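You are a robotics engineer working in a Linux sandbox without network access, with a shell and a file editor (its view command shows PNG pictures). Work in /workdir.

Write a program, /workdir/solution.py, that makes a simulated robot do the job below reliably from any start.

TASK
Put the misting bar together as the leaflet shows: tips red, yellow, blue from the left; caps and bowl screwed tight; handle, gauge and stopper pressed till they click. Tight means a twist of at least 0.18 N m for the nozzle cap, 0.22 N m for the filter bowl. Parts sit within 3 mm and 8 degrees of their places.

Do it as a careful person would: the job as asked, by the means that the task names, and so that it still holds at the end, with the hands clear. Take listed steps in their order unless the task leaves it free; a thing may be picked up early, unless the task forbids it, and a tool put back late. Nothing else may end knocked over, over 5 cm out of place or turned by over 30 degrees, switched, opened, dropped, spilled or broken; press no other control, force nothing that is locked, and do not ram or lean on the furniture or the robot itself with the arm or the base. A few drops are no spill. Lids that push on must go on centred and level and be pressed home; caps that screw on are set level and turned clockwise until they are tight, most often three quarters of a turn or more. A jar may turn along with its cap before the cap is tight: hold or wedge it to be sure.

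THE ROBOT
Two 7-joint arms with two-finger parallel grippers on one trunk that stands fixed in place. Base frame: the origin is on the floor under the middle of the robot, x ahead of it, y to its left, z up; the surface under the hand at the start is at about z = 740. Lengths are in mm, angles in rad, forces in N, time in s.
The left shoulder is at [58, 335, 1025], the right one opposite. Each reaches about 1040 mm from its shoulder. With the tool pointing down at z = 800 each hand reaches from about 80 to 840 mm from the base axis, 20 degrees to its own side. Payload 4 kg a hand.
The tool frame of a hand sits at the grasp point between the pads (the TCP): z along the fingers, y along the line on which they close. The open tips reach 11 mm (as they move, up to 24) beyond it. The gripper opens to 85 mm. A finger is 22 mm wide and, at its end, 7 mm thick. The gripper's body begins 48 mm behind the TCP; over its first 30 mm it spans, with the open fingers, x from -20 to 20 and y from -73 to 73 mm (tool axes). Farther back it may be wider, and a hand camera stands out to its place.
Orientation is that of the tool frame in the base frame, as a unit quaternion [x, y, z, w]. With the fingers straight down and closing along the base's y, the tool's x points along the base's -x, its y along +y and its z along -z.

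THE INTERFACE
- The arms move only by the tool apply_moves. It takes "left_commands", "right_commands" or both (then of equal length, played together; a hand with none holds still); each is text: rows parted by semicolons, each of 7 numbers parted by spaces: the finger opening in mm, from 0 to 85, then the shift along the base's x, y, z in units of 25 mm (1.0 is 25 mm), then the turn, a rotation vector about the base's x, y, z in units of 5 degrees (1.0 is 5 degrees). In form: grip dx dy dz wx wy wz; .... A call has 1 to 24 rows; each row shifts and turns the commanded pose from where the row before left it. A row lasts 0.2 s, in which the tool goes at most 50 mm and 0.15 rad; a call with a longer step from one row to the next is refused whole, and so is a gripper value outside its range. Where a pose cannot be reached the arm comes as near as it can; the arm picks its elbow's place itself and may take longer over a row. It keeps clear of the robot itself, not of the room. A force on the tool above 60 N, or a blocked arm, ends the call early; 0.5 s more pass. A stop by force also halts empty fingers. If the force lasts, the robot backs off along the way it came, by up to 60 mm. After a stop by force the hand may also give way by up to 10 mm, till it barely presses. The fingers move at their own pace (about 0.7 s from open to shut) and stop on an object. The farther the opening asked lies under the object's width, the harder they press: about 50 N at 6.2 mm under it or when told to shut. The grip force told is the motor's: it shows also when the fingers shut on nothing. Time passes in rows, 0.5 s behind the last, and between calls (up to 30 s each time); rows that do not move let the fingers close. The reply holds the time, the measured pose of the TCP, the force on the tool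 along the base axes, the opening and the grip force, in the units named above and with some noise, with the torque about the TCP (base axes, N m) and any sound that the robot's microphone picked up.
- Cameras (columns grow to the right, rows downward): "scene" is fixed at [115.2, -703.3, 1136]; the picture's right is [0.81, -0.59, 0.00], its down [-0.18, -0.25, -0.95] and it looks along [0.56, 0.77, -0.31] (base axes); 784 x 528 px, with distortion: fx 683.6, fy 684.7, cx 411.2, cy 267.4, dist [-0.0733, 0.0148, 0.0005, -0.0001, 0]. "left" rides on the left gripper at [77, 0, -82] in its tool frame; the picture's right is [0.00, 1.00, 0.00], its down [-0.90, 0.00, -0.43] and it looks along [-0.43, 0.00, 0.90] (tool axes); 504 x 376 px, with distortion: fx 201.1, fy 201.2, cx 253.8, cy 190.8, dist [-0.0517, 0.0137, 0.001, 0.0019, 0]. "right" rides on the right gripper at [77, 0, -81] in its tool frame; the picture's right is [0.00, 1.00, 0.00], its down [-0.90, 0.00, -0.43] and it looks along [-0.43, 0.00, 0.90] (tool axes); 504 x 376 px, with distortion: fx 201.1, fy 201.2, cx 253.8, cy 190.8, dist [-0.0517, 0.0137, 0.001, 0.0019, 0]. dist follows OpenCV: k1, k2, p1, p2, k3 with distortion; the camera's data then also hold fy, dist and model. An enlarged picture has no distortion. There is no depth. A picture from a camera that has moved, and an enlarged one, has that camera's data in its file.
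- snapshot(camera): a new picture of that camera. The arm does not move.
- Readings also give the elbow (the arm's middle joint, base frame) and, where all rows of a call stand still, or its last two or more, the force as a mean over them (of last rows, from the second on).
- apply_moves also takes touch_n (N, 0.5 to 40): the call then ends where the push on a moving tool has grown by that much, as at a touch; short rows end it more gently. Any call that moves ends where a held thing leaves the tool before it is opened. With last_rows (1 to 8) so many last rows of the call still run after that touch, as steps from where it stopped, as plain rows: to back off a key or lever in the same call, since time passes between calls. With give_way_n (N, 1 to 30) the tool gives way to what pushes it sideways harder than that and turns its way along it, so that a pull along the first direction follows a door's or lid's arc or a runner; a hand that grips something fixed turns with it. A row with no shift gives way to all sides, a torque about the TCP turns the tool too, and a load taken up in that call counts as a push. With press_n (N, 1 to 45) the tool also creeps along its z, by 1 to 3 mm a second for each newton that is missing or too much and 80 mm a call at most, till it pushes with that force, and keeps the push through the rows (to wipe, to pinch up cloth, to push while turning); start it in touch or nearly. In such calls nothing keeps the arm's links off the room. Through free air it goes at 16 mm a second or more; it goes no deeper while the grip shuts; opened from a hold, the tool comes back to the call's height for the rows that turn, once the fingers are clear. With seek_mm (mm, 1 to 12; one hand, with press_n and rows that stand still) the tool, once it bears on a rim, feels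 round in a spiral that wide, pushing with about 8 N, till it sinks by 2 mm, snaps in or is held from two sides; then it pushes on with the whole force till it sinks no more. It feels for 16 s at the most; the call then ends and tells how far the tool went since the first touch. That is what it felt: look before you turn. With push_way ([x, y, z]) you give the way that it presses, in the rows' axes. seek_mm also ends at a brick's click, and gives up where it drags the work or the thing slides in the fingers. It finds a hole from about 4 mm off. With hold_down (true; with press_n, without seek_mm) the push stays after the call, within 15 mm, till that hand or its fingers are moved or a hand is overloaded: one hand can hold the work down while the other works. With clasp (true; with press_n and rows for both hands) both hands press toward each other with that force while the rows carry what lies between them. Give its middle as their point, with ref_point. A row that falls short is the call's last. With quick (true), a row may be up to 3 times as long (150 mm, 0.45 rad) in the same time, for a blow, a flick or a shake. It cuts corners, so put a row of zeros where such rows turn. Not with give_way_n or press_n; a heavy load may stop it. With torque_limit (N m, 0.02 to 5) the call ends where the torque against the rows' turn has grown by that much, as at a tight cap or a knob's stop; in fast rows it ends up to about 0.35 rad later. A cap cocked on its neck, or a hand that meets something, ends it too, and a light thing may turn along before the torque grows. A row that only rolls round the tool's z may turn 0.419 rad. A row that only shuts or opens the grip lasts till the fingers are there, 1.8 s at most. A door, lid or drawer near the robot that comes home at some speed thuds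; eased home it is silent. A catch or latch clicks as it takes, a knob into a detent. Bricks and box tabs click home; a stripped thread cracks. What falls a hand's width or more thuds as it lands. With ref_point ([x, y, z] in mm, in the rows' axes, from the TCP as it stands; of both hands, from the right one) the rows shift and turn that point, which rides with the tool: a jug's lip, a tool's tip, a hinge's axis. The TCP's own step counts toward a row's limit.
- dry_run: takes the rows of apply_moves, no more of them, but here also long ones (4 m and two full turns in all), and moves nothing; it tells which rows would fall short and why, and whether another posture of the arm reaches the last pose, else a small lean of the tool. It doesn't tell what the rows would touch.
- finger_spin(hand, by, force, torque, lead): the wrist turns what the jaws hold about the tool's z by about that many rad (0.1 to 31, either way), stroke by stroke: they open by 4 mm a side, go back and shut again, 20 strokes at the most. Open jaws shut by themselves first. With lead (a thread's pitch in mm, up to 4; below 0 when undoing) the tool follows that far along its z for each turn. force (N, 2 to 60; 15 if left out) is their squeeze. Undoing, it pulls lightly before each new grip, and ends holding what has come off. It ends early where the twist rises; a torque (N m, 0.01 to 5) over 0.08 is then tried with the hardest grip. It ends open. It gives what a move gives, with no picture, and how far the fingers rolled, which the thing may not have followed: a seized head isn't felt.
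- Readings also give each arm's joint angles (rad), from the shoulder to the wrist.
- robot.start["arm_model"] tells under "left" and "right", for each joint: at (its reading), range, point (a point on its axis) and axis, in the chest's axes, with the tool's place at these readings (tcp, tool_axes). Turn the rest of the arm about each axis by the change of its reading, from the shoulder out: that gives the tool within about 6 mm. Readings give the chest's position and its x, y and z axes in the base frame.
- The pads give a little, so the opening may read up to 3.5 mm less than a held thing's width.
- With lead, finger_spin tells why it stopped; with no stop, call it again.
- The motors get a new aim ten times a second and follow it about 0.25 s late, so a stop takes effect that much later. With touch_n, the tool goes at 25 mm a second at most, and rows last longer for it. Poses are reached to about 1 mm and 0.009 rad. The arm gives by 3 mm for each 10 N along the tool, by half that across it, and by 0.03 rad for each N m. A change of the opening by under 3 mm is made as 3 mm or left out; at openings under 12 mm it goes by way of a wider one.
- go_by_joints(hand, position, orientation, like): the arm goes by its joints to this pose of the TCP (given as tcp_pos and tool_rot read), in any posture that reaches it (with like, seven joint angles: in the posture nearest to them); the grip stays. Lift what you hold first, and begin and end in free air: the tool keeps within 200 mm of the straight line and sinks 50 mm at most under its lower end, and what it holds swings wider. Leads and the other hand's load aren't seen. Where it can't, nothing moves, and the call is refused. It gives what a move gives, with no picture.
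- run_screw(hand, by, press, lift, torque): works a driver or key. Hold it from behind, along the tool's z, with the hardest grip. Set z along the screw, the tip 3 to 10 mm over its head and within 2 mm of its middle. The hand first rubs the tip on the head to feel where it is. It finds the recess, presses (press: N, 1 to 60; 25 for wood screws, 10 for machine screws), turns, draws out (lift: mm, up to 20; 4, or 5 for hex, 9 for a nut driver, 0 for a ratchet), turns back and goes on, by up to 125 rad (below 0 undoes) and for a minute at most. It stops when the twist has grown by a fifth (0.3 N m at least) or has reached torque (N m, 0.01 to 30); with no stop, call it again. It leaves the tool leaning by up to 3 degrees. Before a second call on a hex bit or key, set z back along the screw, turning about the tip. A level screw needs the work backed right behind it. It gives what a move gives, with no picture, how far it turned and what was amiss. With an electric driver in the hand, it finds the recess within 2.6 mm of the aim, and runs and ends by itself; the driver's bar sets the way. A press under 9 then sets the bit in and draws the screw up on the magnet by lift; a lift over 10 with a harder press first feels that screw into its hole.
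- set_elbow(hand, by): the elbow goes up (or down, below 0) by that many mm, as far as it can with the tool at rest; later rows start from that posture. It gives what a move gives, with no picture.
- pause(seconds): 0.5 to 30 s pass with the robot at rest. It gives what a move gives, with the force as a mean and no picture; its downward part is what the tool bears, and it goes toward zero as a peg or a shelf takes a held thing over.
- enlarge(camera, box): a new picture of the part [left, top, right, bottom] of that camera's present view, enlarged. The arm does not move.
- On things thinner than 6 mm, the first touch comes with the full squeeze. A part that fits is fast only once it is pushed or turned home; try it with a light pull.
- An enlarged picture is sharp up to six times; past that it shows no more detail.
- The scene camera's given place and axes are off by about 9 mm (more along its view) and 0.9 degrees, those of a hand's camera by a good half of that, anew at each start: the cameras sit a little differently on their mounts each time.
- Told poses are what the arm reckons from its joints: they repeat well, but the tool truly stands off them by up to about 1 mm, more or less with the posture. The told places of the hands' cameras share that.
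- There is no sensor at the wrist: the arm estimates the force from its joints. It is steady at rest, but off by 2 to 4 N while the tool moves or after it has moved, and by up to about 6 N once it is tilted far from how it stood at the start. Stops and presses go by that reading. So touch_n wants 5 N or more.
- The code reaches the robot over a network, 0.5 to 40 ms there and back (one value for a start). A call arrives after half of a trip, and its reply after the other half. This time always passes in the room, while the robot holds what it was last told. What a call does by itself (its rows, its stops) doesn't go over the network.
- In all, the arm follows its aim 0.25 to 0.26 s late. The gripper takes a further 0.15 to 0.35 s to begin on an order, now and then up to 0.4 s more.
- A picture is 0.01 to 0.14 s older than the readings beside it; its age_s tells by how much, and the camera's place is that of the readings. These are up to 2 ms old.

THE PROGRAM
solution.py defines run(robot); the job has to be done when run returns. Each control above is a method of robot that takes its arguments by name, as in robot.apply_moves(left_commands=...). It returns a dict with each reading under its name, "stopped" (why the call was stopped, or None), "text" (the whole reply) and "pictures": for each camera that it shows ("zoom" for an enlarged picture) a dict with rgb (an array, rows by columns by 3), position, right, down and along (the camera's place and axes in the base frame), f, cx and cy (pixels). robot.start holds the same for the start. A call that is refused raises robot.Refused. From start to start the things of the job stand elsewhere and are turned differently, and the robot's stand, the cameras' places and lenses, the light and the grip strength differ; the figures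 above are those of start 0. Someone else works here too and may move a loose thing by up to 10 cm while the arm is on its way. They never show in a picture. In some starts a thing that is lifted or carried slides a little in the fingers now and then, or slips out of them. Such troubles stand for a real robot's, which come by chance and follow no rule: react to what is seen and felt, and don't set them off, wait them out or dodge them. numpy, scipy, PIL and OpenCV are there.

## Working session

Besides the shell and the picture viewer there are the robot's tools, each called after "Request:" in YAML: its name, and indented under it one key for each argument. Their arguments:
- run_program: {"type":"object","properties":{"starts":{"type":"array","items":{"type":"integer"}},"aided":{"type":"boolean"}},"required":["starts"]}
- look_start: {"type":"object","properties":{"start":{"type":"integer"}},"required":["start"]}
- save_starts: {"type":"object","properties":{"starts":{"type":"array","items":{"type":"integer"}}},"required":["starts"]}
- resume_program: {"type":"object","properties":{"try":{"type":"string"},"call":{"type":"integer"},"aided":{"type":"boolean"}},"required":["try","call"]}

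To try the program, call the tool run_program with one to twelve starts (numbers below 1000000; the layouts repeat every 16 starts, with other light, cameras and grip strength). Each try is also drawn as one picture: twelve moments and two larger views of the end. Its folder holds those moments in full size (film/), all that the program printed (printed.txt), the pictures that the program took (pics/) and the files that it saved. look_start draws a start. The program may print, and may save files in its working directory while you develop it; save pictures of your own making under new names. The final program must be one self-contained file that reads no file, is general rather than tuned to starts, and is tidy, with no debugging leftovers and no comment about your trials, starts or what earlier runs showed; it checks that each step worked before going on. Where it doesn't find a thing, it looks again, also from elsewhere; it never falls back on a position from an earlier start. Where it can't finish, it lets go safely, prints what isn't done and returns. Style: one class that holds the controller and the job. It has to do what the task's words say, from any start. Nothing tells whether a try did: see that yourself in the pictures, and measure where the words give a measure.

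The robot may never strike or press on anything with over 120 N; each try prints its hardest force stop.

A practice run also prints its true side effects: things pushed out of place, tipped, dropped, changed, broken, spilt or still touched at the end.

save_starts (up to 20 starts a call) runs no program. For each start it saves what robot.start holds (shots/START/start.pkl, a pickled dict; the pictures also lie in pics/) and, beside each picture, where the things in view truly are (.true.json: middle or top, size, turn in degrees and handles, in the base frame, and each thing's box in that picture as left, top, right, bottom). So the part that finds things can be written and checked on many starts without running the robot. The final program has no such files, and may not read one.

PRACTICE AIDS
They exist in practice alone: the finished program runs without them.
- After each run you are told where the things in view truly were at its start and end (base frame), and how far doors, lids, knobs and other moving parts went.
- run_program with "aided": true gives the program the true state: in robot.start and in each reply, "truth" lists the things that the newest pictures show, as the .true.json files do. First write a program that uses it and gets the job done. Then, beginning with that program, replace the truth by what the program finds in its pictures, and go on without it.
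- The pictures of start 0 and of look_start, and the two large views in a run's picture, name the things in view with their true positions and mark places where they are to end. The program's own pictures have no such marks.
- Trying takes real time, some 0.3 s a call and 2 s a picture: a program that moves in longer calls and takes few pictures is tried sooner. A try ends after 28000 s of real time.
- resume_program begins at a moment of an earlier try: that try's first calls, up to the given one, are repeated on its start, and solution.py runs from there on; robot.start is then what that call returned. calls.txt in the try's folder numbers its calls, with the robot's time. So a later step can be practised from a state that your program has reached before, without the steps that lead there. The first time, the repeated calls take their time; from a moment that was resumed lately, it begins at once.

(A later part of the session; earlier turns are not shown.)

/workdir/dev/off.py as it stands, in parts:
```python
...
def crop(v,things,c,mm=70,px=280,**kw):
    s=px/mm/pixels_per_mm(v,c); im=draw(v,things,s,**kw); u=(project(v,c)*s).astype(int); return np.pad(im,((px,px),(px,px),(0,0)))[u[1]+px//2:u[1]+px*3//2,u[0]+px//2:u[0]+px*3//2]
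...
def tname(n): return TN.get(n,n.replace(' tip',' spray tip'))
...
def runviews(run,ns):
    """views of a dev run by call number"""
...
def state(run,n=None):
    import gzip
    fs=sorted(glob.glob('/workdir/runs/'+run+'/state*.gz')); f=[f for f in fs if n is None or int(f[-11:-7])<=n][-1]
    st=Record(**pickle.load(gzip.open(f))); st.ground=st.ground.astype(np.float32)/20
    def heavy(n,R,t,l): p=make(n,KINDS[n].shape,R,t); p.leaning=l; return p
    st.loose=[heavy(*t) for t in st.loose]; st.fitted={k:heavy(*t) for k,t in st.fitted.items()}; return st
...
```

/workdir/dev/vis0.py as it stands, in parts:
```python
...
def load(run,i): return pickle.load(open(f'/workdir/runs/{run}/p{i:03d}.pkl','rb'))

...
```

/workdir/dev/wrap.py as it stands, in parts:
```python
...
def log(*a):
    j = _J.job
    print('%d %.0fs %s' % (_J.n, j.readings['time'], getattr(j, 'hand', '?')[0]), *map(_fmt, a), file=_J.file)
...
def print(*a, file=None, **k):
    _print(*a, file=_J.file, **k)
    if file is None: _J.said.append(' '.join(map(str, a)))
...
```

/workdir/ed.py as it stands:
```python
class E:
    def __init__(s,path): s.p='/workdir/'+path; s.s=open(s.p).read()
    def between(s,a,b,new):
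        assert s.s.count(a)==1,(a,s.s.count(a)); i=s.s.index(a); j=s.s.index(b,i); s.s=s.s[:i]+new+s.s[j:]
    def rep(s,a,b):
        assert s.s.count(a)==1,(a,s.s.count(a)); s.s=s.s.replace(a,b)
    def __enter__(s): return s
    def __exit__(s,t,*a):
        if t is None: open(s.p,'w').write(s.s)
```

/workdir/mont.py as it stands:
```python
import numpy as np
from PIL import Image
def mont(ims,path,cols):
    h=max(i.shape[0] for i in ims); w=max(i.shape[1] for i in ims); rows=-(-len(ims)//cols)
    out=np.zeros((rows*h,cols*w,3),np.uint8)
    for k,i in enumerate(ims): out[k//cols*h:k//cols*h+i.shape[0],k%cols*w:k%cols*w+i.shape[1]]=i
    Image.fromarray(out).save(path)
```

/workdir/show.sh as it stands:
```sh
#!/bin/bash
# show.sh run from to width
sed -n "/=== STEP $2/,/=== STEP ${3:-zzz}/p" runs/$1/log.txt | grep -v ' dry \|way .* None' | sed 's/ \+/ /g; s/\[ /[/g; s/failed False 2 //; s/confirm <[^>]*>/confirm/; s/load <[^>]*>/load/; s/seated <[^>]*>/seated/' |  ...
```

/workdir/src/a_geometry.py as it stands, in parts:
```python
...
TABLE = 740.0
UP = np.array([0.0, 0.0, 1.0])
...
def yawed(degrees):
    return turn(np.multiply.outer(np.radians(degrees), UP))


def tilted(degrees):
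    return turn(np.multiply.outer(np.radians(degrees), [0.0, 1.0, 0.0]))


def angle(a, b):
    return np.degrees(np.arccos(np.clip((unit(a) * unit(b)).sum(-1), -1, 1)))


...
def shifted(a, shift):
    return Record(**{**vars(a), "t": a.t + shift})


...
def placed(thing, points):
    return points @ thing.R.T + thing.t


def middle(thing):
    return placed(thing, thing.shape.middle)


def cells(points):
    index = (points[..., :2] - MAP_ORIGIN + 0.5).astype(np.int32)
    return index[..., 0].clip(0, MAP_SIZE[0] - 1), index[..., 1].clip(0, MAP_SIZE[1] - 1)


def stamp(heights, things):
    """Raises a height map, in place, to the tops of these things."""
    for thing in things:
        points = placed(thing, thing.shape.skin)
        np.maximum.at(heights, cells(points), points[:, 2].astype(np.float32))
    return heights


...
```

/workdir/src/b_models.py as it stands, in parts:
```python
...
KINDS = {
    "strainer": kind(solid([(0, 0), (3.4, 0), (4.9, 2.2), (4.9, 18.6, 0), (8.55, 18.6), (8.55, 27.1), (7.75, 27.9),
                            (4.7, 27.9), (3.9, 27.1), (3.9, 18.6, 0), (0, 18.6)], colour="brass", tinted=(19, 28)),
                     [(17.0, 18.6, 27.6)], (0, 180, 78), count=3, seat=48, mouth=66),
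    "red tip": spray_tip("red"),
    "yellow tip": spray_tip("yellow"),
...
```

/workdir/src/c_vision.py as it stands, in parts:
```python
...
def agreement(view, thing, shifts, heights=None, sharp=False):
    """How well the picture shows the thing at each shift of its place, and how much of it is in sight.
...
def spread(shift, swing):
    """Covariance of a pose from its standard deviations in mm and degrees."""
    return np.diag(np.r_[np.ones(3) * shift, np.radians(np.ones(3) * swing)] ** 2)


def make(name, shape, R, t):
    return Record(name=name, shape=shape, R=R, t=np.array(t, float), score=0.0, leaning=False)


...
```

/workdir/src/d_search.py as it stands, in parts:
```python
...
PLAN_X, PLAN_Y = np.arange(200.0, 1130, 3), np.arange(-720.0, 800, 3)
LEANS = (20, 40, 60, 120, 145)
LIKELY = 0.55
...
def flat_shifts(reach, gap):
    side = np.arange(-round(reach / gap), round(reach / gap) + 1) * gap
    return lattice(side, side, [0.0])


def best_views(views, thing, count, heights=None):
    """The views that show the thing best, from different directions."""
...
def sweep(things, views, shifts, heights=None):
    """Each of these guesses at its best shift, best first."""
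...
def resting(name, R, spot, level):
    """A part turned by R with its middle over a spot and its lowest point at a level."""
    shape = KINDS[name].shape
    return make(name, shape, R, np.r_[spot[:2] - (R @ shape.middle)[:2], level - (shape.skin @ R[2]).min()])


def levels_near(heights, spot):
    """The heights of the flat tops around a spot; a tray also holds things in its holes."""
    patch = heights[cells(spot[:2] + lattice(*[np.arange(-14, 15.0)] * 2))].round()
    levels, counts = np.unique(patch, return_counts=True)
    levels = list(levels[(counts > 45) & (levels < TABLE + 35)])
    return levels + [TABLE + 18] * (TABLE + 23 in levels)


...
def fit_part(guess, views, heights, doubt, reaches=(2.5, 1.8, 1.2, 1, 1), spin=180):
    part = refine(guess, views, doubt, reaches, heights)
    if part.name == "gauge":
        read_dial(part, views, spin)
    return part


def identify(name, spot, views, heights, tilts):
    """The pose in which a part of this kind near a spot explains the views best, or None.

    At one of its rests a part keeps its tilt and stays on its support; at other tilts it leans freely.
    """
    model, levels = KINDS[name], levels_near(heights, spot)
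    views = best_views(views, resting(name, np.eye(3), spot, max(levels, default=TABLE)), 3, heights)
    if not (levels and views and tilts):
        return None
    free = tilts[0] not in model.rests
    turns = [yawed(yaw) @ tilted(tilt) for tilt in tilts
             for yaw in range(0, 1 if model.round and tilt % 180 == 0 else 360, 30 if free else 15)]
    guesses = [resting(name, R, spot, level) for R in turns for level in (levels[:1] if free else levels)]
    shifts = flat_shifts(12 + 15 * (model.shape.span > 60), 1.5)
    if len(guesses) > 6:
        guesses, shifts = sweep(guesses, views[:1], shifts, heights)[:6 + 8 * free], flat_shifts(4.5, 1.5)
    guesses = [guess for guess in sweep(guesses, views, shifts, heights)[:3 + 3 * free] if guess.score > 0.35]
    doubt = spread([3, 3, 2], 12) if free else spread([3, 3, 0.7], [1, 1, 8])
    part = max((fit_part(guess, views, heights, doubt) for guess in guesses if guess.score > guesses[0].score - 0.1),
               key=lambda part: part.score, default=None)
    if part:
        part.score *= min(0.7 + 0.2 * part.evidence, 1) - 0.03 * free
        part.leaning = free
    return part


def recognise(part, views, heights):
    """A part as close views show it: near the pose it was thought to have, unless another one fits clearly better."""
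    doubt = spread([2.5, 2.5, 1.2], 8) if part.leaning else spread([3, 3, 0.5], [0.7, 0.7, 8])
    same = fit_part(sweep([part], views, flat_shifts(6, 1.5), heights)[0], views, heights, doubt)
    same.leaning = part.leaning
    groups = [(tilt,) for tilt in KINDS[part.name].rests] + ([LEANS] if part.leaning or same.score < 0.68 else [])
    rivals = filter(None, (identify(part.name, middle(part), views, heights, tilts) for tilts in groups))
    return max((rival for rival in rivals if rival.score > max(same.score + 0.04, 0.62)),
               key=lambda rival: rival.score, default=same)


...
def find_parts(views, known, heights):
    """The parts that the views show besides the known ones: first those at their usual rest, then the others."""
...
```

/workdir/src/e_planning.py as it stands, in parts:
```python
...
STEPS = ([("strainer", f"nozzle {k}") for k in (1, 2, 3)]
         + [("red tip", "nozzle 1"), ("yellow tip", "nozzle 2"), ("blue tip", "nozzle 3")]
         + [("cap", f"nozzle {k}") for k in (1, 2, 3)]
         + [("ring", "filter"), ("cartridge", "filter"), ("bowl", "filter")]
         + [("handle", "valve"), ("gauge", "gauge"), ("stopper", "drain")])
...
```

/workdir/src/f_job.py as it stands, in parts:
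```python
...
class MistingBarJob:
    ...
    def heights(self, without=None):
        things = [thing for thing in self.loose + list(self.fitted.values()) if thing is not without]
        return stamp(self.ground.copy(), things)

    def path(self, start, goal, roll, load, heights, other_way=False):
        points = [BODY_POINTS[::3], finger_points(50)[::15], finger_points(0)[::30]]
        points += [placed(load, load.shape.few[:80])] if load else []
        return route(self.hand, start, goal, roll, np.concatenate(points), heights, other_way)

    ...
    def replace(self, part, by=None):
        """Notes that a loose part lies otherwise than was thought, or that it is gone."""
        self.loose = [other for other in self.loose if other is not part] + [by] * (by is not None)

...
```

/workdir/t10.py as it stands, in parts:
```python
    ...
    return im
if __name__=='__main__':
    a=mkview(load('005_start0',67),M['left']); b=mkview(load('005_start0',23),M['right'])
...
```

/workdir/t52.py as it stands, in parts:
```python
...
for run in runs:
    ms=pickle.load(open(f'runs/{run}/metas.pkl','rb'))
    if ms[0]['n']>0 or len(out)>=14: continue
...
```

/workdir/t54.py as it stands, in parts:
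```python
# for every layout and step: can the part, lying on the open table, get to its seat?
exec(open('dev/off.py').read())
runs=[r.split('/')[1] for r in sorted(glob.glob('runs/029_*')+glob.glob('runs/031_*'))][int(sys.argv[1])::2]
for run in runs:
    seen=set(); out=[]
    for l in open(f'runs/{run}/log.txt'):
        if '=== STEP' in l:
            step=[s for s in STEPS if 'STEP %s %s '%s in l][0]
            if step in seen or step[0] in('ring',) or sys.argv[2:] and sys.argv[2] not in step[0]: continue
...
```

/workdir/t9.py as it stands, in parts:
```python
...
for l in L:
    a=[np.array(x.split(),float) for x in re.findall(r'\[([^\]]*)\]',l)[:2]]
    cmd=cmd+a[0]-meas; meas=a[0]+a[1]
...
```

```bash
cd /workdir && f(){ echo "--- $1 $2"; ./show.sh 031_start$1 "$2" zzz 150 | grep -v "perched\|seated\|sink\| base " | sed -n "$3"; }; f 8001 "blue tip" '5,22p'; f 8001 "cap nozzle 2" '5,30p'; f 8007 "yellow tip" '5,12p'; f 8007 "ring" '8,30p';  f 8015 "yellow tip" '5,11p'; f 8013 "cap nozzle 1" '4,16p'
```

```text
--- 8001 blue tip
474 528s r way right 0.73 ([792.6 -369.2 775.3] sl15@-30 yaw150) ([697.5 -201.3 845.5] sl15@-2 yaw178)
477 530s r confirm <blue tip [797.4 -372.2 751.7] t1 h-0 s0.88 |err[-0.6 0.8 -0.3] t0 y-105>
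479 534s r gripped True 13.10 12.4 15.6 [0.4 0.3 0.2]
482 537s r LETFALL ([698.3 -205.7 897. ] sl15@-2 yaw178)
blue tip for nozzle 3: let fall
484 540s r ! apply_moves ['heard: thud'] ([699.2 -205.1 909.8] sl15@-3 yaw178)
514 555s r found nearby []
blue tip for nozzle 3: the blue tip isn't in its place
515 558s r SURVEY
571 577s l surroundings [<white tray [840.7 -220.6 751.5] t0 h13 s0.90>
 <blue tray [745. 150.9 758. ] t0 h18 s0.90>
 <leaflet [992.6 166.9 871.9] t28 h12 s0.54>]
571 577s l parts [<handle [542.2 -72.1 749.2] t0 h-133 s0.86 |err[-0.8 -0.1 0.2] t0 y-132>
 <cartridge [499.2 196.2 768.8] t0 h1 s0.86 |err[-0.8 0.2 -0.2] t0 y-177>
 <stopper [936.1 -89.9 747.6] t90 h-139 s0.84 |err[0.1 1.1 0.6] t90 y58>
 <gauge [486.4 454.1 761.1] t0 h-75 s0.83 |err[0.4 0.1 0.1] t0 y-167>
 <cap [535.2 -403.2 752.3] t0 h-0 s0.80 |err[-0.8 -0.2 0.3] t0 y-51>
 <cap [878.6 4.9 752.8] t0 h4 s0.79 |err[-0.4 0.9 0.8] t0 y9>
--- 8001 cap nozzle 2
1443 1369s r found nearby [<cap [635.3 145.3 768.1] t90 h-164 s0.61 |err[-33.7 200.3 -41.9] t0 y-70> <cap [921.4 -24.4 752.4] t0 h1 s0.58 |err[-0.6 1.
1444 1369s r way right 2.92 ([910.4 -24.5 768.4] sl45@0 yaw-179) ([675.3 -130.4 832.5] sl45@13 yaw-167)
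1447 1377s r confirm <cap [921.4 -25.4 752.4] t2 h2 s0.75 |err[-0.6 0.6 0.4] t0 y0>
1449 1382s r gripped True 32.50 32.5 17.8 [0.5 -0.1 0.8]
1452 1386s r LETFALL ([669.1 -118.8 908.4] sl45@13 yaw-167)
cap for nozzle 2: let fall
1489 1430s r found nearby [<yellow tip [603.5 -219.3 748.2] t102 h-132 s0.82 |err[-0.5 0.7 0.2] t102 y-37> <blue tip [691.1 166.2 771.4] t102 h-79 s0.
cap for nozzle 2: the yellow tip isn't in its place
1490 1438s r === STEP yellow tip nozzle 2 real 3474 cpu 307
1493 1438s r way right 9.74 ([611. -210.9 768. ] sl3@48 yaw-132) ([480. 31.2 768.3] sl3@90 yaw-90)
1497 1447s r confirm <yellow tip [603.6 -220.1 748.2] t102 h-132 s0.86 |err[-0.4 -0.1 0.2] t102 y-37>
1499 1451s r gripped True 13.10 12.8 20.1 [0.2 0.2 0.4]
1503 1455s r load <yellow tip [479.6 20.9 794.4] t101 h-91 s0.89 |err[-0.4 0.9 0.4] t102 y5> shift [0.9 -0.2 -0.7] turn [-0. 0.7 0.7]
1505 1458s r put yellow tip 0 gap 0.20
1508 1461s r way right 6.19 ([480. 34.1 767.6] sl12@-90 yaw-90) ([666.8 -138.1 831.9] sl90@28 yaw-152)
1511 1465s r confirm <yellow tip [481.1 20.2 748.5] t102 h-88 s0.84 |err[0.1 0.2 0.5] t102 y5>
1513 1469s r gripped True 13.10 12.4 15.6 [-0.4 -0.1 1. ]
1517 1477s r load <yellow tip [685.9 -128. 872.2] t1 h28 s0.93 |err[-1.1 1. 0.2] t0 y-77> shift [-0. -0.2 -0.9] turn [-0. -1.2 0.3]
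1520 1481s r put yellow tip 0 gap 0.11
1523 1483s r === STEP cap nozzle 2 real 3579 cpu 313
1526 1494s l way left 3.97 ([691.1 166. 791.1] sl12@-79 yaw101) ([480. 19.8 768.1] sl12@-90 yaw90)
1529 1497s l confirm <blue tip [694.9 170.2 771.3] t102 h-64 s0.16 |err[795.9 844.2 763.3] t102 y147>
cap for nozzle 2: it isn't where it was
1548 1505s l found nearby [<cap [558.1 104.9 752.6] t1 h-0 s0.69 |err[0.1 0.9 0.6] t0 y-153>]
1551 1514s r way right 0.40 ([558. 104.7 771. ] sl1@80 yaw-0) ([686. -127.9 834.8] sl0@0 yaw-17)
1554 1518s r confirm <cap [557.6 105. 752.8] t0 h0 s0.55 |err[-0.4 1. 0.8] t0 y-153>
--- 8007 yellow tip
403 409s r LETFALL ([611.1 -191.8 897.6] sl15@80 yaw-100)
yellow tip for nozzle 2: let fall
436 426s r found nearby []
yellow tip for nozzle 2: the yellow tip isn't in its place
437 431s r SURVEY
493 449s l surroundings [<white tray [745.7 -309.9 751.6] t0 h5 s0.89>
 <blue tray [708.8 78.9 758. ] t0 h5 s0.87>
 <leaflet [951.9 -43.8 871.9] t28 h8 s0.93>]
--- 8007 ring
1512 1434s l put ring 0 gap -1.20
1515 1436s l way left 1.30 ([632.2 174.2 765.9] sl0@0 yaw-105) ([578.6 92.1 834.4] sl0@0 yaw-115)
1518 1440s l confirm <ring [631.9 174.5 748.9] t16 h1 s0.70 |err[-0.1 0.5 0.9] t15 y-79>
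ring for filter: it lies otherwise than it seemed
1520 1442s l way left 1.63 ([626.3 195.6 770.9] sl16@-142 yaw32) ([626.2 193.8 769.5] sl0@0 yaw15)
1524 1450s l confirm <ring [631.1 172.9 748.9] t15 h1 s0.81 |err[-0.9 -1.1 0.9] t15 y-79>
1526 1455s l gripped True 7.70 7.6 42.3 [0. 0.5 -4.3]
1530 1458s l load <ring [631.7 173.8 791.9] t0 h-15 s0.71 |err[-1.3 -1.2 0.9] t1 y-95> shift [-0.5 -0.6 -0.6] turn [0.7 -0.1 0. ]
1532 1461s l put ring 0 gap -1.06
1535 1464s l way left 1.40 ([631.5 174.2 765.9] sl0@0 yaw-135) ([578.6 92.1 834.4] sl0@0 yaw-115)
1539 1471s l confirm <ring [632.5 176.3 742. ] t0 h-0 s0.86 |err[-0.5 -0.7 0. ] t0 y-95>
1541 1475s l gripped True 17.80 22.4 0.0 [0. -0.7 -2.2]
1544 1478s l LETFALL ([579.9 57. 876.7] sl0@32 yaw-115)
ring for filter: let fall
1546 1481s l ! apply_moves ['heard: thud'] ([579.8 57.4 910.4] sl0@6 yaw-115)
1550 1484s l ! apply_moves ['heard: thud'] ([555.6 63.2 908.5] sl18@60 yaw150)
1575 1501s l found nearby [<cap [343.7 -24.6 756.3] t90 h-176 s0.65 |err[-1.3 -0.6 0.3] t90 y-81>]
ring for filter: the ring isn't in its place
1576 1504s l SURVEY
1633 1525s r surroundings [<white tray [745.8 -309.9 751.5] t0 h5 s0.88>
 <blue tray [708.6 79.4 758. ] t0 h5 s0.96>
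 <leaflet [952. -41.5 872.1] t28 h8 s0.89>]
1633 1525s r parts [<handle [563. 258.5 749.4] t1 h-125 s0.89 |err[-0. -0.5 0.4] t0 y55>
--- 8015 yellow tip
350 383s r LETFALL ([564.4 -186.8 896.3] sl15@2 yaw-177)
351 384s r ! apply_moves ['heard: thud'] ([564.4 -186.8 896.3] sl15@2 yaw-177)
yellow tip for nozzle 2: let fall
352 385s r ! apply_moves ['heard: thud, thud'] ([564.6 -186.7 910.9] sl15@2 yaw-177)
383 408s r found nearby []
383 408s r SURVEY
440 430s l surroundings [<white tray [698.6 -363.8 751.5] t0 h-14 s0.87>
--- 8013 cap nozzle 1
cap for nozzle 1: it isn't where it was
737 765s r found nearby [<cap [444.4 -134.9 752.4] t1 h0 s0.71 |err[0.4 0.1 0.4] t0 y-122>]
738 765s r way right 0.63 ([445.5 -139.4 770.2] sl15@104 yaw-75) ([643.1 111.4 834.2] sl15@67 yaw-113)
742 774s r confirm <cap [444.6 -134.7 752.8] t1 h-0 s0.72 |err[0.6 0.3 0.8] t0 y-122>
744 778s r gripped True 32.50 33.2 21.5 [0.5 -0.4 -0.3]
747 782s r LETFALL ([645.5 87.2 908.5] sl15@67 yaw-113)
cap for nozzle 1: let fall
749 784s r ! apply_moves ['heard: thud'] ([645.4 87.4 909.4] sl15@67 yaw-113)
778 797s r found nearby [<cap [805.6 -81.8 782.6] t165 h1 s0.57 |err[-17.4 -155.8 30.6] t0 y-16>]
cap for nozzle 1: the cap isn't in its place
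780 802s r way right 0.56 ([533.4 -218.5 770.2] sl15@75 yaw-106) ([643.1 111.4 834.2] sl15@67 yaw-113)
783 806s r confirm <cap [535.2 -213.7 752.8] t1 h-0 s0.72 |err[0.2 0.3 0.8] t0 y-37>
785 810s r gripped True 32.50 32.3 17.3 [-0.1 -0.2 -0.8]
```

```bash
cd /workdir && cat > t55.py <<'E'
# bench of the first look after each practice drop
import re
exec(open('dev/off.py').read())
def cases():
    out=[]
    for run in [r.split('/')[1] for r in sorted(glob.glob('runs/029_*')+glob.glob('runs/031_*'))]:
        ms=pickle.load(open(f'runs/{run}/metas.pkl','rb')); pend=None; last=None
        for l in open(f'runs/{run}/log.txt').read().replace('\n      ',' ').split('\n'):
            if '=== STEP' in l: step=[s for s in STEPS if 'STEP %s %s '%s in l][0]; n0=int(l.split()[0]); pend=None; first=None
            if ' confirm <' in l and first is None: first=np.array(re.search(r'\[([^\]]*)\]',l).group(1).split(),float)
            if 'LETFALL' in l: pend=1
            if 'found nearby' in l and pend:
                pend=None; n=int(l.split()[0]); M=[m for m in ms if m['n']<=n][-12:]; st=state(run,n0)
                known=[p for p in st.loose if not(p.name==step[0] and np.linalg.norm(middle(p)-first)<5)]+list(st.fitted.values())
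                T=[t for m in M for t in m['truth'] if t['name']==tname(step[0]) and all(p.name!=step[0] or np.linalg.norm(middle(p)-t['centre'])>12 for p in known)]
                moving=T and np.ptp([t['centre'] for t in T],axis=0).max()>3
                out.append((run,n0,[m['n'] for m in M],step[0],first,T[-1] if T else None,bool(moving)))
    return out
if not os.path.exists('v/cases.pkl'): pickle.dump(cases(),open('v/cases.pkl','wb'))
C=pickle.load(open('v/cases.pkl','rb'))
def setup(k):
    run,n0,ns,name,first,T,moving=C[k]; st=state(run,n0)
    known=[p for p in st.loose if not(p.name==name and np.linalg.norm(middle(p)-first)<5)]+list(st.fitted.values())
    return runviews(run,ns),known,stamp(st.ground.copy(),known)
if __name__=='__main__' and sys.argv[1:]:
  for k in eval(sys.argv[1]):
    run,n0,ns,name,first,T,moving=C[k]
    if moving: continue
    vs,known,H=setup(k); t0=time.time(); F=[f for f in find_parts(vs,known,H) if f.name==name]
    f=F and min(F,key=lambda f:np.linalg.norm(middle(f)-T['centre']) if T else 0)
    if f: tilt=angle(f.R[:,2],UP)
    ok=f and T and np.linalg.norm(middle(f)-T['centre'])<8 and (abs(tilt-T['tilt'])<15 or name in('ring','cartridge') and abs(180-tilt-T['tilt'])<15)
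    print(k,run[-4:],name.replace(' ',''),'OK' if ok else 'none' if not f and not T else 'MISS' if not f else 'POSE' if T and np.linalg.norm(middle(f)-T['centre'])<15 else 'FALSE',T and (T['centre'],T['tilt']),f and (middle(f).round(),round(tilt),round(float(f.score),2)),'%.0fs'%(time.time()-t0),flush=True)
E
python3 t55.py; python3 -c "
import pickle; C=pickle.load(open('/workdir/v/cases.pkl','rb')); print(len(C),sum(c[-1] for c in C))"
(python3 t55.py "range(0,len(C),2)" > v/b0.txt & python3 t55.py "range(1,len(C),2)" > v/b1.txt; wait); cat v/b0.txt v/b1.txt | sort -n > v/base.txt; awk '{print $4}' v/base.txt | sort | uniq -c; grep -v " OK \| none " v/base.txt | sed 's/array//; s/\.0//g'
```

```text
207 15
     32 FALSE
     34 MISS
    124 OK
      1 POSE
      1 none
3 6400 redtip MISS ([652, 50, 748], 102) [] 2s
6 6400 cap FALSE ([439, 201, 756], 90) (([223., 244., 759.]), 45, 0.62) 3s
7 6400 cap MISS ([328, -63, 756], 90) [] 3s
8 6400 cap MISS ([625, -72, 764], 0) [] 4s
10 6400 handle FALSE None (([645., 188., 749.]), 1, 0.66) 1s
11 6400 gauge FALSE None (([468., 175., 761.]), 180, 0.76) 8s
18 6403 cap FALSE ([761, -108, 780], 90) (([ 261., -382.,  760.]), 33, 0.64) 4s
19 6403 cap FALSE None (([ 640., -373.,  752.]), 1, 0.69) 1s
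22 6403 bowl MISS ([723, 403, 38], 180) [] 6s
23 6403 handle MISS ([687, 178, 749], 0) [] 11s
28 6405 strainer FALSE ([423, -166, 747], 79) (([686., 432., 747.]), 78, 0.69) 2s
29 6405 redtip MISS ([628, -11, 760], 102) [] 2s
32 6405 cap FALSE ([661, 88, 752], 180) (([ 672., -122.,  761.]), 30, 0.57) 4s
35 6405 cartridge FALSE None (([460., 236., 753.]), 91, 0.65) 6s
36 6405 bowl FALSE None (([648., 396., 764.]), 91, 0.71) 4s
37 6405 handle MISS ([627, 208, 750], 127) [] 2s
43 6408 cap FALSE None (([314.,  39., 752.]), 179, 0.78) 2s
44 6408 cap FALSE None (([431., -17., 753.]), 1, 0.61) 3s
45 6408 ring FALSE None (([470., 154., 742.]), 0, 0.77) 0s
47 6408 gauge FALSE None (([635.,  20., 761.]), 0, 0.88) 5s
48 6408 stopper FALSE None (([ 607., -335.,  747.]), 90, 0.88) 0s
54 6412 cap MISS ([172, -68, 58], 0) [] 4s
55 6412 ring FALSE None (([766.,  88., 742.]), 0, 0.8) 3s
56 6412 handle FALSE None (([533.,  23., 749.]), 1, 0.89) 1s
57 6412 stopper FALSE None (([ 670., -234.,  747.]), 90, 0.83) 1s
60 6414 strainer MISS ([485, -31, 747], 79) [] 0s
63 6414 bluetip FALSE ([607, -19, 764], 0) (([901., 325., 750.]), 115, 0.56) 3s
65 6414 cap FALSE ([338, 123, 756], 90) (([620.,  40., 759.]), 147, 0.57) 3s
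67 6414 ring FALSE None (([466., 285., 742.]), 0, 0.78) 0s
69 6414 bowl MISS ([469, 346, 770], 104) [] 4s
71 6414 gauge MISS ([372, 300, 755], 55) [] 9s
74 8001 strainer FALSE ([540, -356, 754], 180) (([ 534., -339.,  756.]), 144, 0.56) 3s
77 8001 bluetip MISS ([-101, -674, 8], 102) [] 1s
78 8001 cap MISS ([-130, -461, 16], 90) [] 6s
81 8001 cartridge FALSE None (([540.,  66., 753.]), 89, 0.68) 5s
82 8001 bowl FALSE None (([890., 182., 765.]), 92, 0.79) 6s
84 8001 gauge MISS ([559, -60, 761], 180) [] 15s
86 8002 strainer MISS ([381, -146, 747], 79) [] 2s
90 8002 bluetip POSE ([604, -289, 757], 80) (([ 605., -288.,  749.]), 102, 0.64) 1s
91 8002 cap MISS ([538, -52, 756], 90) [] 4s
102 8004 strainer MISS ([592, -166, 747], 79) [] 4s
110 8004 bowl FALSE None (([548., 315., 765.]), 91, 0.8) 5s
111 8004 handle FALSE None (([591., 139., 750.]), 97, 0.7) 2s
112 8004 gauge FALSE None (([417.,  46., 761.]), 179, 0.82) 8s
113 8004 stopper FALSE None (([ 399., -172.,  748.]), 90, 0.87) 3s
117 8006 redtip MISS ([700, -40, 748], 102) [] 1s
121 8006 cap MISS ([635, -116, 823], 22) [] 4s
126 8006 handle MISS ([765, 244, 748], 90) [] 4s
127 8006 gauge MISS ([828, -29, 761], 180) [] 4s
136 8007 cap MISS ([345, -24, 756], 90) [] 6s
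137 8007 ring MISS ([320, -30, 2], 0) [] 2s
138 8007 handle MISS ([762, 76, 749], 0) [] 3s
139 8007 gauge MISS ([475, -26, 761], 90) [] 5s
145 8009 bluetip MISS ([754, -36, 748], 102) [] 3s
149 8009 bowl MISS ([839, 326, 764], 92) [] 9s
161 8010 ring MISS ([307, 66, 742], 180) [] 0s
163 8010 bowl MISS ([715, 176, 764], 92) [] 11s
174 8011 cap FALSE ([663, 194, 756], 90) (([627.,   6., 756.]), 30, 0.58) 4s
177 8011 cartridge MISS ([515, 280, 761], 74) [] 4s
179 8011 gauge MISS ([638, 281, 761], 180) [] 8s
185 8013 yellowtip MISS ([372, 31, 748], 102) [] 1s
186 8013 bluetip MISS ([679, 47, 760], 102) [] 2s
187 8013 cap FALSE ([457, -327, 16], 90) (([806., -82., 783.]), 165, 0.57) 3s
190 8013 cartridge FALSE None (([522., 333., 753.]), 88, 0.55) 6s
191 8013 bowl FALSE ([678, 300, 781], 83) (([618., 318., 776.]), 91, 0.56) 9s
199 8015 yellowtip MISS ([79, -440, 8], 102) [] 1s
201 8015 cap FALSE ([651, 195, 756], 90) (([ 612., -116.,  773.]), 38, 0.57) 6s
```

```bash
cd /workdir && cat > t56.py <<'E'
import sys; ks=eval(sys.argv.pop(1)); exec(open('t55.py').read())
ims=[]
for k in ks:
    run,n0,ns,name,first,T,moving=C[k]; vs,known,H=setup(k); p=np.array(T['centre'],float)
    ch=best_views(vs,resting(name,np.eye(3),p,p[2]-KINDS[name].shape.middle[2]),2)
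    for v in ch:
        im=crop(v,[],p,max(60,KINDS[name].shape.span*1.5),150).copy(); cv2.putText(im,str(k),(2,12),0,.45,(255,0,255)); ims.append(im)
    print(k,len(ch),end='; ')
mont(ims,'v/a.png',8)
E
python3 t56.py "[3,6,7,8,18,23,28,29,32,37,60,63,65,69,71,74,84,86,90,91,102,117,126,127,136,138,139,145,149,161,163,174,179,185,186,201]"
```

```text
3 2; 6 2; 7 0; 8 2; 18 2; 23 2; 28 1; 29 2; 32 2; 37 2; 60 2; 63 2; 65 1; 69 2; 71 1; 74 1; 84 2; 86 0; 90 2; 91 2; 102 2; 117 2; 126 2; 127 2; 136 0; 138 2; 139 2; 145 2; 149 2; 161 0; 163 1; 174 2; 179 2; 185 0; 186 2; 201 2; 
```

View /workdir/v/a.png

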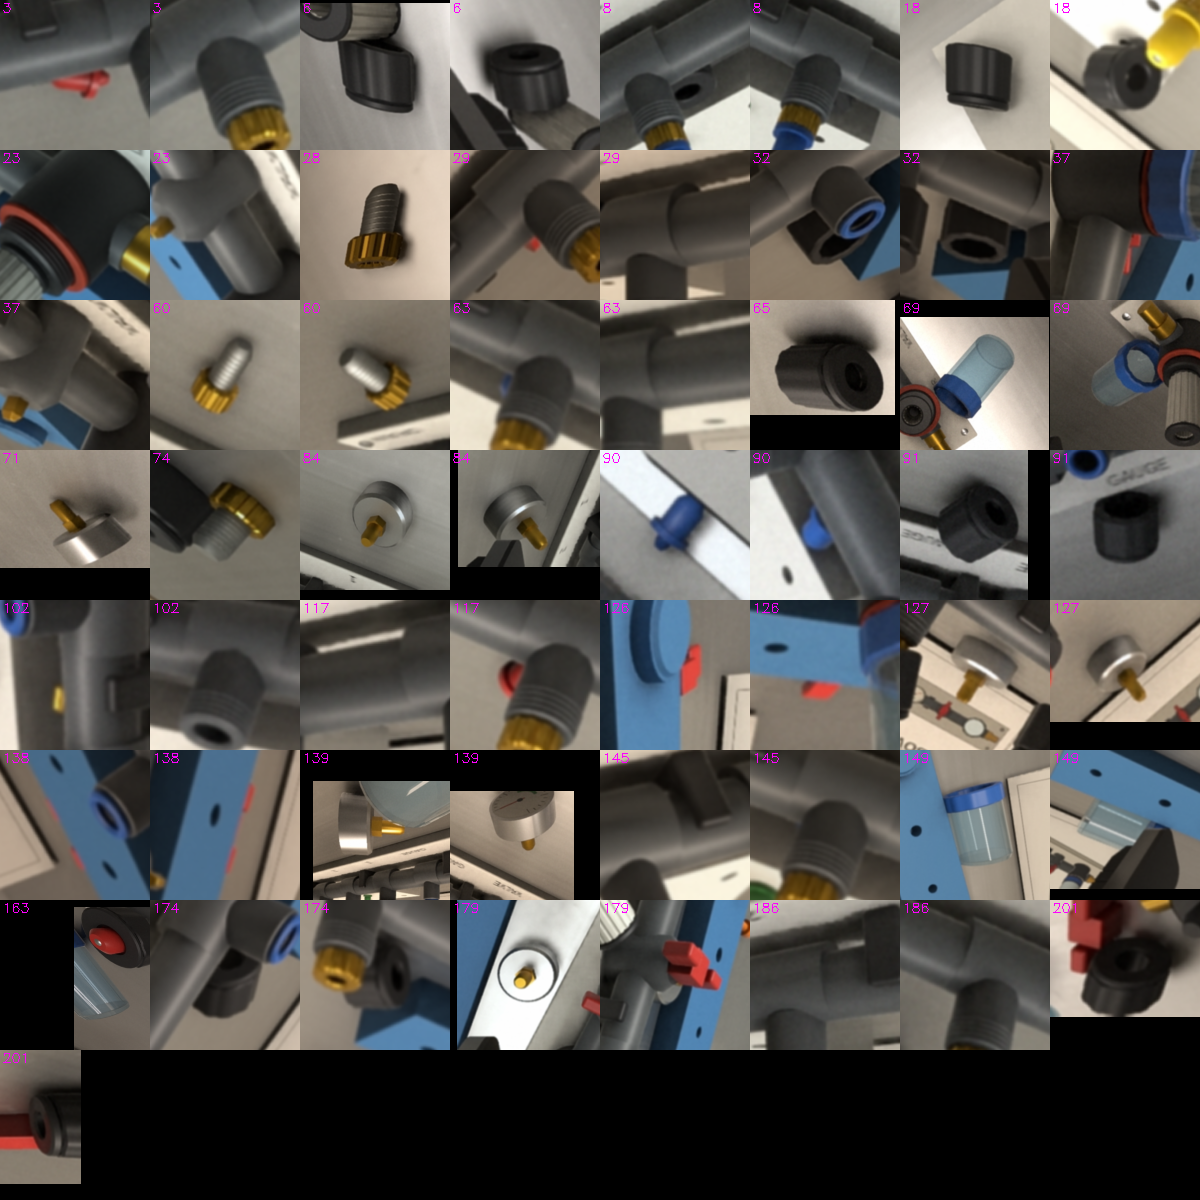

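```bash
cd /workdir && python3 - <<'E'
from ed import E
with E('src/d_search.py') as e:
    e.rep("LEANS = (20, 40, 60, 120, 145)","LEANS = (20, 40, 60, 77, 103, 120, 145)")
    e.between("def identify(","def recognise(",'''def plausibility(part, heights):
    """1 for a part that lies clear of the mapped things, and less the more it would reach into them."""
    points = placed(part, part.shape.few[:200])
    return min(1.0, 1.12 - np.mean(points[:, 2] < heights[cells(points)] - 6))


def identify(name, spot, views, heights, tilts):
    """The pose in which a part of this kind near a spot explains the views best, or None.

    At one of its rests a part keeps its tilt and stays on its support; at other tilts it leans freely.
    """
    def ranked(parts):
        for part in parts:
            part.score *= plausibility(part, heights)
        return sorted(parts, key=lambda part: -part.score)

    model, levels = KINDS[name], levels_near(heights, spot)
    views = best_views(views, resting(name, np.eye(3), spot, max(levels, default=TABLE)), 3, heights)
    if not (levels and views and tilts):
        return None
    free, large = tilts[0] not in model.rests, model.shape.span > 60
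    turns = [yawed(yaw) @ tilted(tilt) for tilt in tilts
             for yaw in range(0, 1 if model.round and tilt % 180 == 0 else 360, 30 if free and not large else 15)]
    guesses = [resting(name, R, spot, level) for R in turns for level in (levels[:2] if free else levels)]
    shifts = flat_shifts(27, 2) if large else flat_shifts(12, 1.5)
    if len(guesses) > 6:
        guesses, shifts = ranked(sweep(guesses, views[:1], shifts, heights))[:6 + 8 * free], flat_shifts(4.5, 1.5)
    guesses = [guess for guess in ranked(sweep(guesses, views, shifts, heights))[:3 + 3 * free] if guess.score > 0.35]
    doubt = spread([3, 3, 2], 12) if free else spread([3, 3, 0.7], [1, 1, 8])
    for part in ranked([fit_part(guess, views, heights, doubt) for guess in guesses
                        if guess.score > guesses[0].score - 0.1]):
        part.score *= min(0.7 + 0.2 * part.evidence, 1) - 0.03 * free
        part.leaning = free
        return part
    return None


''')
E
cat > t57.py <<'E'
import sys; ks=eval(sys.argv.pop(1)); exec(open('t55.py').read())
for k in ks:
    run,n0,ns,name,first,T,moving=C[k]; vs,known,H=setup(k); p=np.array(T['centre'],float); print(k,name,T['centre'],T['tilt'],'wanted',KINDS[name].count-sum(q.name==name for q in known))
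    orig=identify; calls=[]
    def identify(n,spot,v,h,tilts):
        t0=time.time(); r=orig(n,spot,v,h,tilts)
        if n==name and tilts: calls.append((tilts[0],round(np.linalg.norm(spot-p[:2])),r and round(float(r.score),2),r and round(np.linalg.norm(middle(r)-p)),r and round(angle(r.R[:,2],UP))))
        return r
    t0=time.time(); F=find_parts(vs,known,H); identify=orig
    print('   n',len(calls),'%.0fs'%(time.time()-t0),[c for c in calls if c[1]<45],'=>',[(middle(f).round(),round(float(f.score),2)) for f in F if f.name==name])
    print('   direct',[r and (round(np.linalg.norm(middle(r)-p)),round(angle(r.R[:,2],UP)),round(float(r.score),2),round(float(r.evidence),1)) for r in [identify(name,p,vs,H,t) for t in (KINDS[name].rests,LEANS)]])
E
(python3 t57.py "[6,18,60,69,84,91,177]" > v/b0.txt & python3 t57.py "[127,139,149,179,191,90,71]" > v/b1.txt; wait); cat v/b0.txt v/b1.txt
```

```text
6 cap [439.0, 201.0, 756.0] 90 wanted 1
   n 57 5s [(0, 3, 0.37, 4, 0), (180, 3, 0.58, 1, 90), (20, 3, 0.46, 6, 108)] => [(array([223., 244., 759.]), 0.62)]
   direct [(1, 90, 0.58, 1.2), (1, 107, 0.47, 1.3)]
18 cap [761.0, -108.0, 780.0] 90 wanted 1
   n 57 5s [(0, 3, 0.3, 12, 1), (180, 3, 0.6, 1, 90), (20, 3, 0.53, 2, 100)] => [(array([ 261., -382.,  760.]), 0.64)]
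   direct [(1, 90, 0.6, 2.0), (2, 100, 0.53, 2.0)]
60 strainer [485.0, -31.0, 747.0] 79 wanted 0
   n 0 0s [] => []
   direct [(2, 78, 0.75, 2.0), (2, 78, 0.72, 2.0)]
69 bowl [469.0, 346.0, 770.0] 104 wanted 1
   n 18 8s [(91, 37, 0.56, 7, 93), (91, 30, 0.34, 7, 92), (0, 37, 0.38, 30, 1), (0, 30, 0.29, 10, 1), (20, 37, 0.75, 0, 103), (20, 30, 0.65, 1, 102)] => [(array([469., 346., 770.]), 0.75)]
   direct [(8, 93, 0.49, 1.5), (0, 103, 0.76, 1.8)]
84 gauge [559.0, -60.0, 761.0] 180 wanted 1
   n 57 21s [(0, 1, 0.27, 17, 1)] => [(array([ 782., -218.,  784.]), 0.56)]
   direct [(1, 179, 0.76, 1.6), (8, 146, 0.56, 1.5)]
91 cap [538.0, -52.0, 756.0] 90 wanted 1
   n 57 5s [(0, 17, 0.38, 7, 1), (180, 17, 0.5, 0, 91), (20, 17, 0.5, 2, 99)] => []
   direct [(1, 90, 0.62, 2.0), (2, 81, 0.51, 2.0)]
177 cartridge [515.0, 280.0, 761.0] 74 wanted 1
   n 37 5s [(0, 24, None, None, None), (90, 24, 0.53, 5, 89), (20, 24, 0.52, 3, 77)] => []
   direct [(8, 90, 0.52, 2.0), (3, 80, 0.54, 2.0)]
127 gauge [828.0, -29.0, 761.0] 180 wanted 1
   n 37 6s [(0, 29, 0.36, 54, 1)] => []
   direct [(1, 177, 0.79, 2.0), (3, 101, 0.52, 2.0)]
139 gauge [475.0, -26.0, 761.0] 90 wanted 1
   n 37 8s [(0, 39, None, None, None)] => []
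   direct [(1, 90, 0.72, 1.3), (2, 82, 0.43, 1.2)]
149 bowl [839.0, 326.0, 764.0] 92 wanted 1
   n 39 17s [(91, 31, 0.55, 2, 91), (91, 43, 0.51, 14, 89), (91, 33, 0.55, 2, 92), (0, 31, 0.38, 25, 1), (0, 43, 0.38, 25, 2), (0, 33, 0.33, 22, 1), (20, 31, 0.44, 7, 99), (20, 43, 0.4, 33, 20), (20, 33, 0.41, 5, 102)] => []
   direct [(1, 92, 0.57, 0.8), (6, 99, 0.4, 0.9)]
179 gauge [638.0, 281.0, 761.0] 180 wanted 1
   n 35 11s [(0, 1, 0.27, 9, 1), (0, 31, 0.26, 2, 0), (0, 42, None, None, None), (0, 44, 0.24, 19, 0), (0, 40, 0.28, 8, 1)] => []
   direct [(1, 180, 0.78, 1.1), (10, 18, 0.33, 1.2)]
191 bowl [678.0, 300.0, 781.0] 83 wanted 1
   n 39 16s [(91, 30, 0.5, 6, 91), (91, 31, 0.5, 6, 91), (91, 43, 0.27, 61, 91), (91, 23, 0.44, 20, 90), (0, 30, None, None, None), (0, 31, 0.21, 31, 0), (0, 43, None, None, None), (0, 23, None, None, None), (20, 30, 0.42, 13, 102), (20, 31, 0.46, 5, 96), (20, 43, 0.52, 63, 130), (20, 23, 0.43, 13, 100)] => []
   direct [(20, 90, 0.44, 1.7), (13, 101, 0.4, 1.1)]
90 blue tip [604.0, -289.0, 757.0] 80 wanted 1
   n 12 1s [(0, 2, 0.45, 7, 0), (180, 2, 0.64, 9, 102), (20, 2, 0.61, 4, 41)] => [(array([ 605., -288.,  749.]), 0.64)]
   direct [(9, 102, 0.64, 0.9), (8, 102, 0.62, 0.9)]
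71 gauge [372.0, 300.0, 755.0] 55 wanted 1
   n 57 12s [(0, 4, 0.12, 29, 0)] => []
   direct [(1, 56, 0.69, 0.9), (1, 56, 0.67, 0.9)]
```

```bash
cd /workdir && cat > t58.py <<'E'
import sys; ks=eval(sys.argv.pop(1)); exec(open('t55.py').read())
ims=[]
for k in ks:
    run,n0,ns,name,first,T,moving=C[k]; vs,known,H=setup(k); p=np.array(T['centre'],float); s=KINDS[name].shape
    gs=[make(name,s,R,p-R@s.middle) for R in yawed(np.arange(0,360,7.5))@tilted(T['tilt'])]
    ch=best_views(vs,gs[0],3,H); g=sweep(gs,ch,flat_shifts(2,1),H)[0]; r=fit_part(g,ch,H,spread([3,3,2],5))
    print(k,name,'sweep %.2f'%g.score,(middle(r)-p).round(1),round(angle(r.R[:,2],UP)),'%.2f ev %.1f pl %.2f'%(r.score,r.evidence,plausibility(r,H)),[np.round([agreement(v,r,o[None],H,True)[0][0],agreement(v,Record(**{**vars(r),'shape':Record(**{**vars(s),'colour':None})}),o[None],H,True)[0][0]],2) for v,o in zip(ch,r.offsets)])
    for v,o in list(zip(ch,r.offsets))[:2]: ims.append(crop(v,[shifted(r,o)],p,s.span*1.2,280,heights=H,gain=1.5))
mont(ims,'v/a.png',4)
E
python3 t58.py "[177,91,18,191,149,6]"
```

```text
177 cartridge sweep 0.72 [-0.8  0.  -1.2] 72 0.61 ev 1.9 pl 1.00 [array([0.57, 0.63]), array([0.66, 0.69])]
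91 cap sweep 0.69 [-0.6  0.6 -1. ] 90 0.62 ev 2.0 pl 1.00 [array([0.53, 0.7 ]), array([0.71, 0.72])]
18 cap sweep 0.68 [-2.5 -0.4  2. ] 92 0.64 ev 2.0 pl 1.00 [array([0.69, 0.63]), array([0.58, 0.63])]
191 bowl sweep 0.60 [-0.1  0.4  0.8] 83 0.65 ev 2.0 pl 1.00 [array([0.57, 0.62]), array([0.73, 0.71])]
149 bowl sweep 0.68 [ 2.4 -0.4 -0.5] 90 0.61 ev 1.1 pl 1.00 [array([0.64, 0.51]), array([0.38, 0.63])]
6 cap sweep 0.69 [0.5 0.6 0.1] 90 0.61 ev 1.2 pl 1.00 [array([0.68, 0.64]), array([0.57, 0.62])]
```

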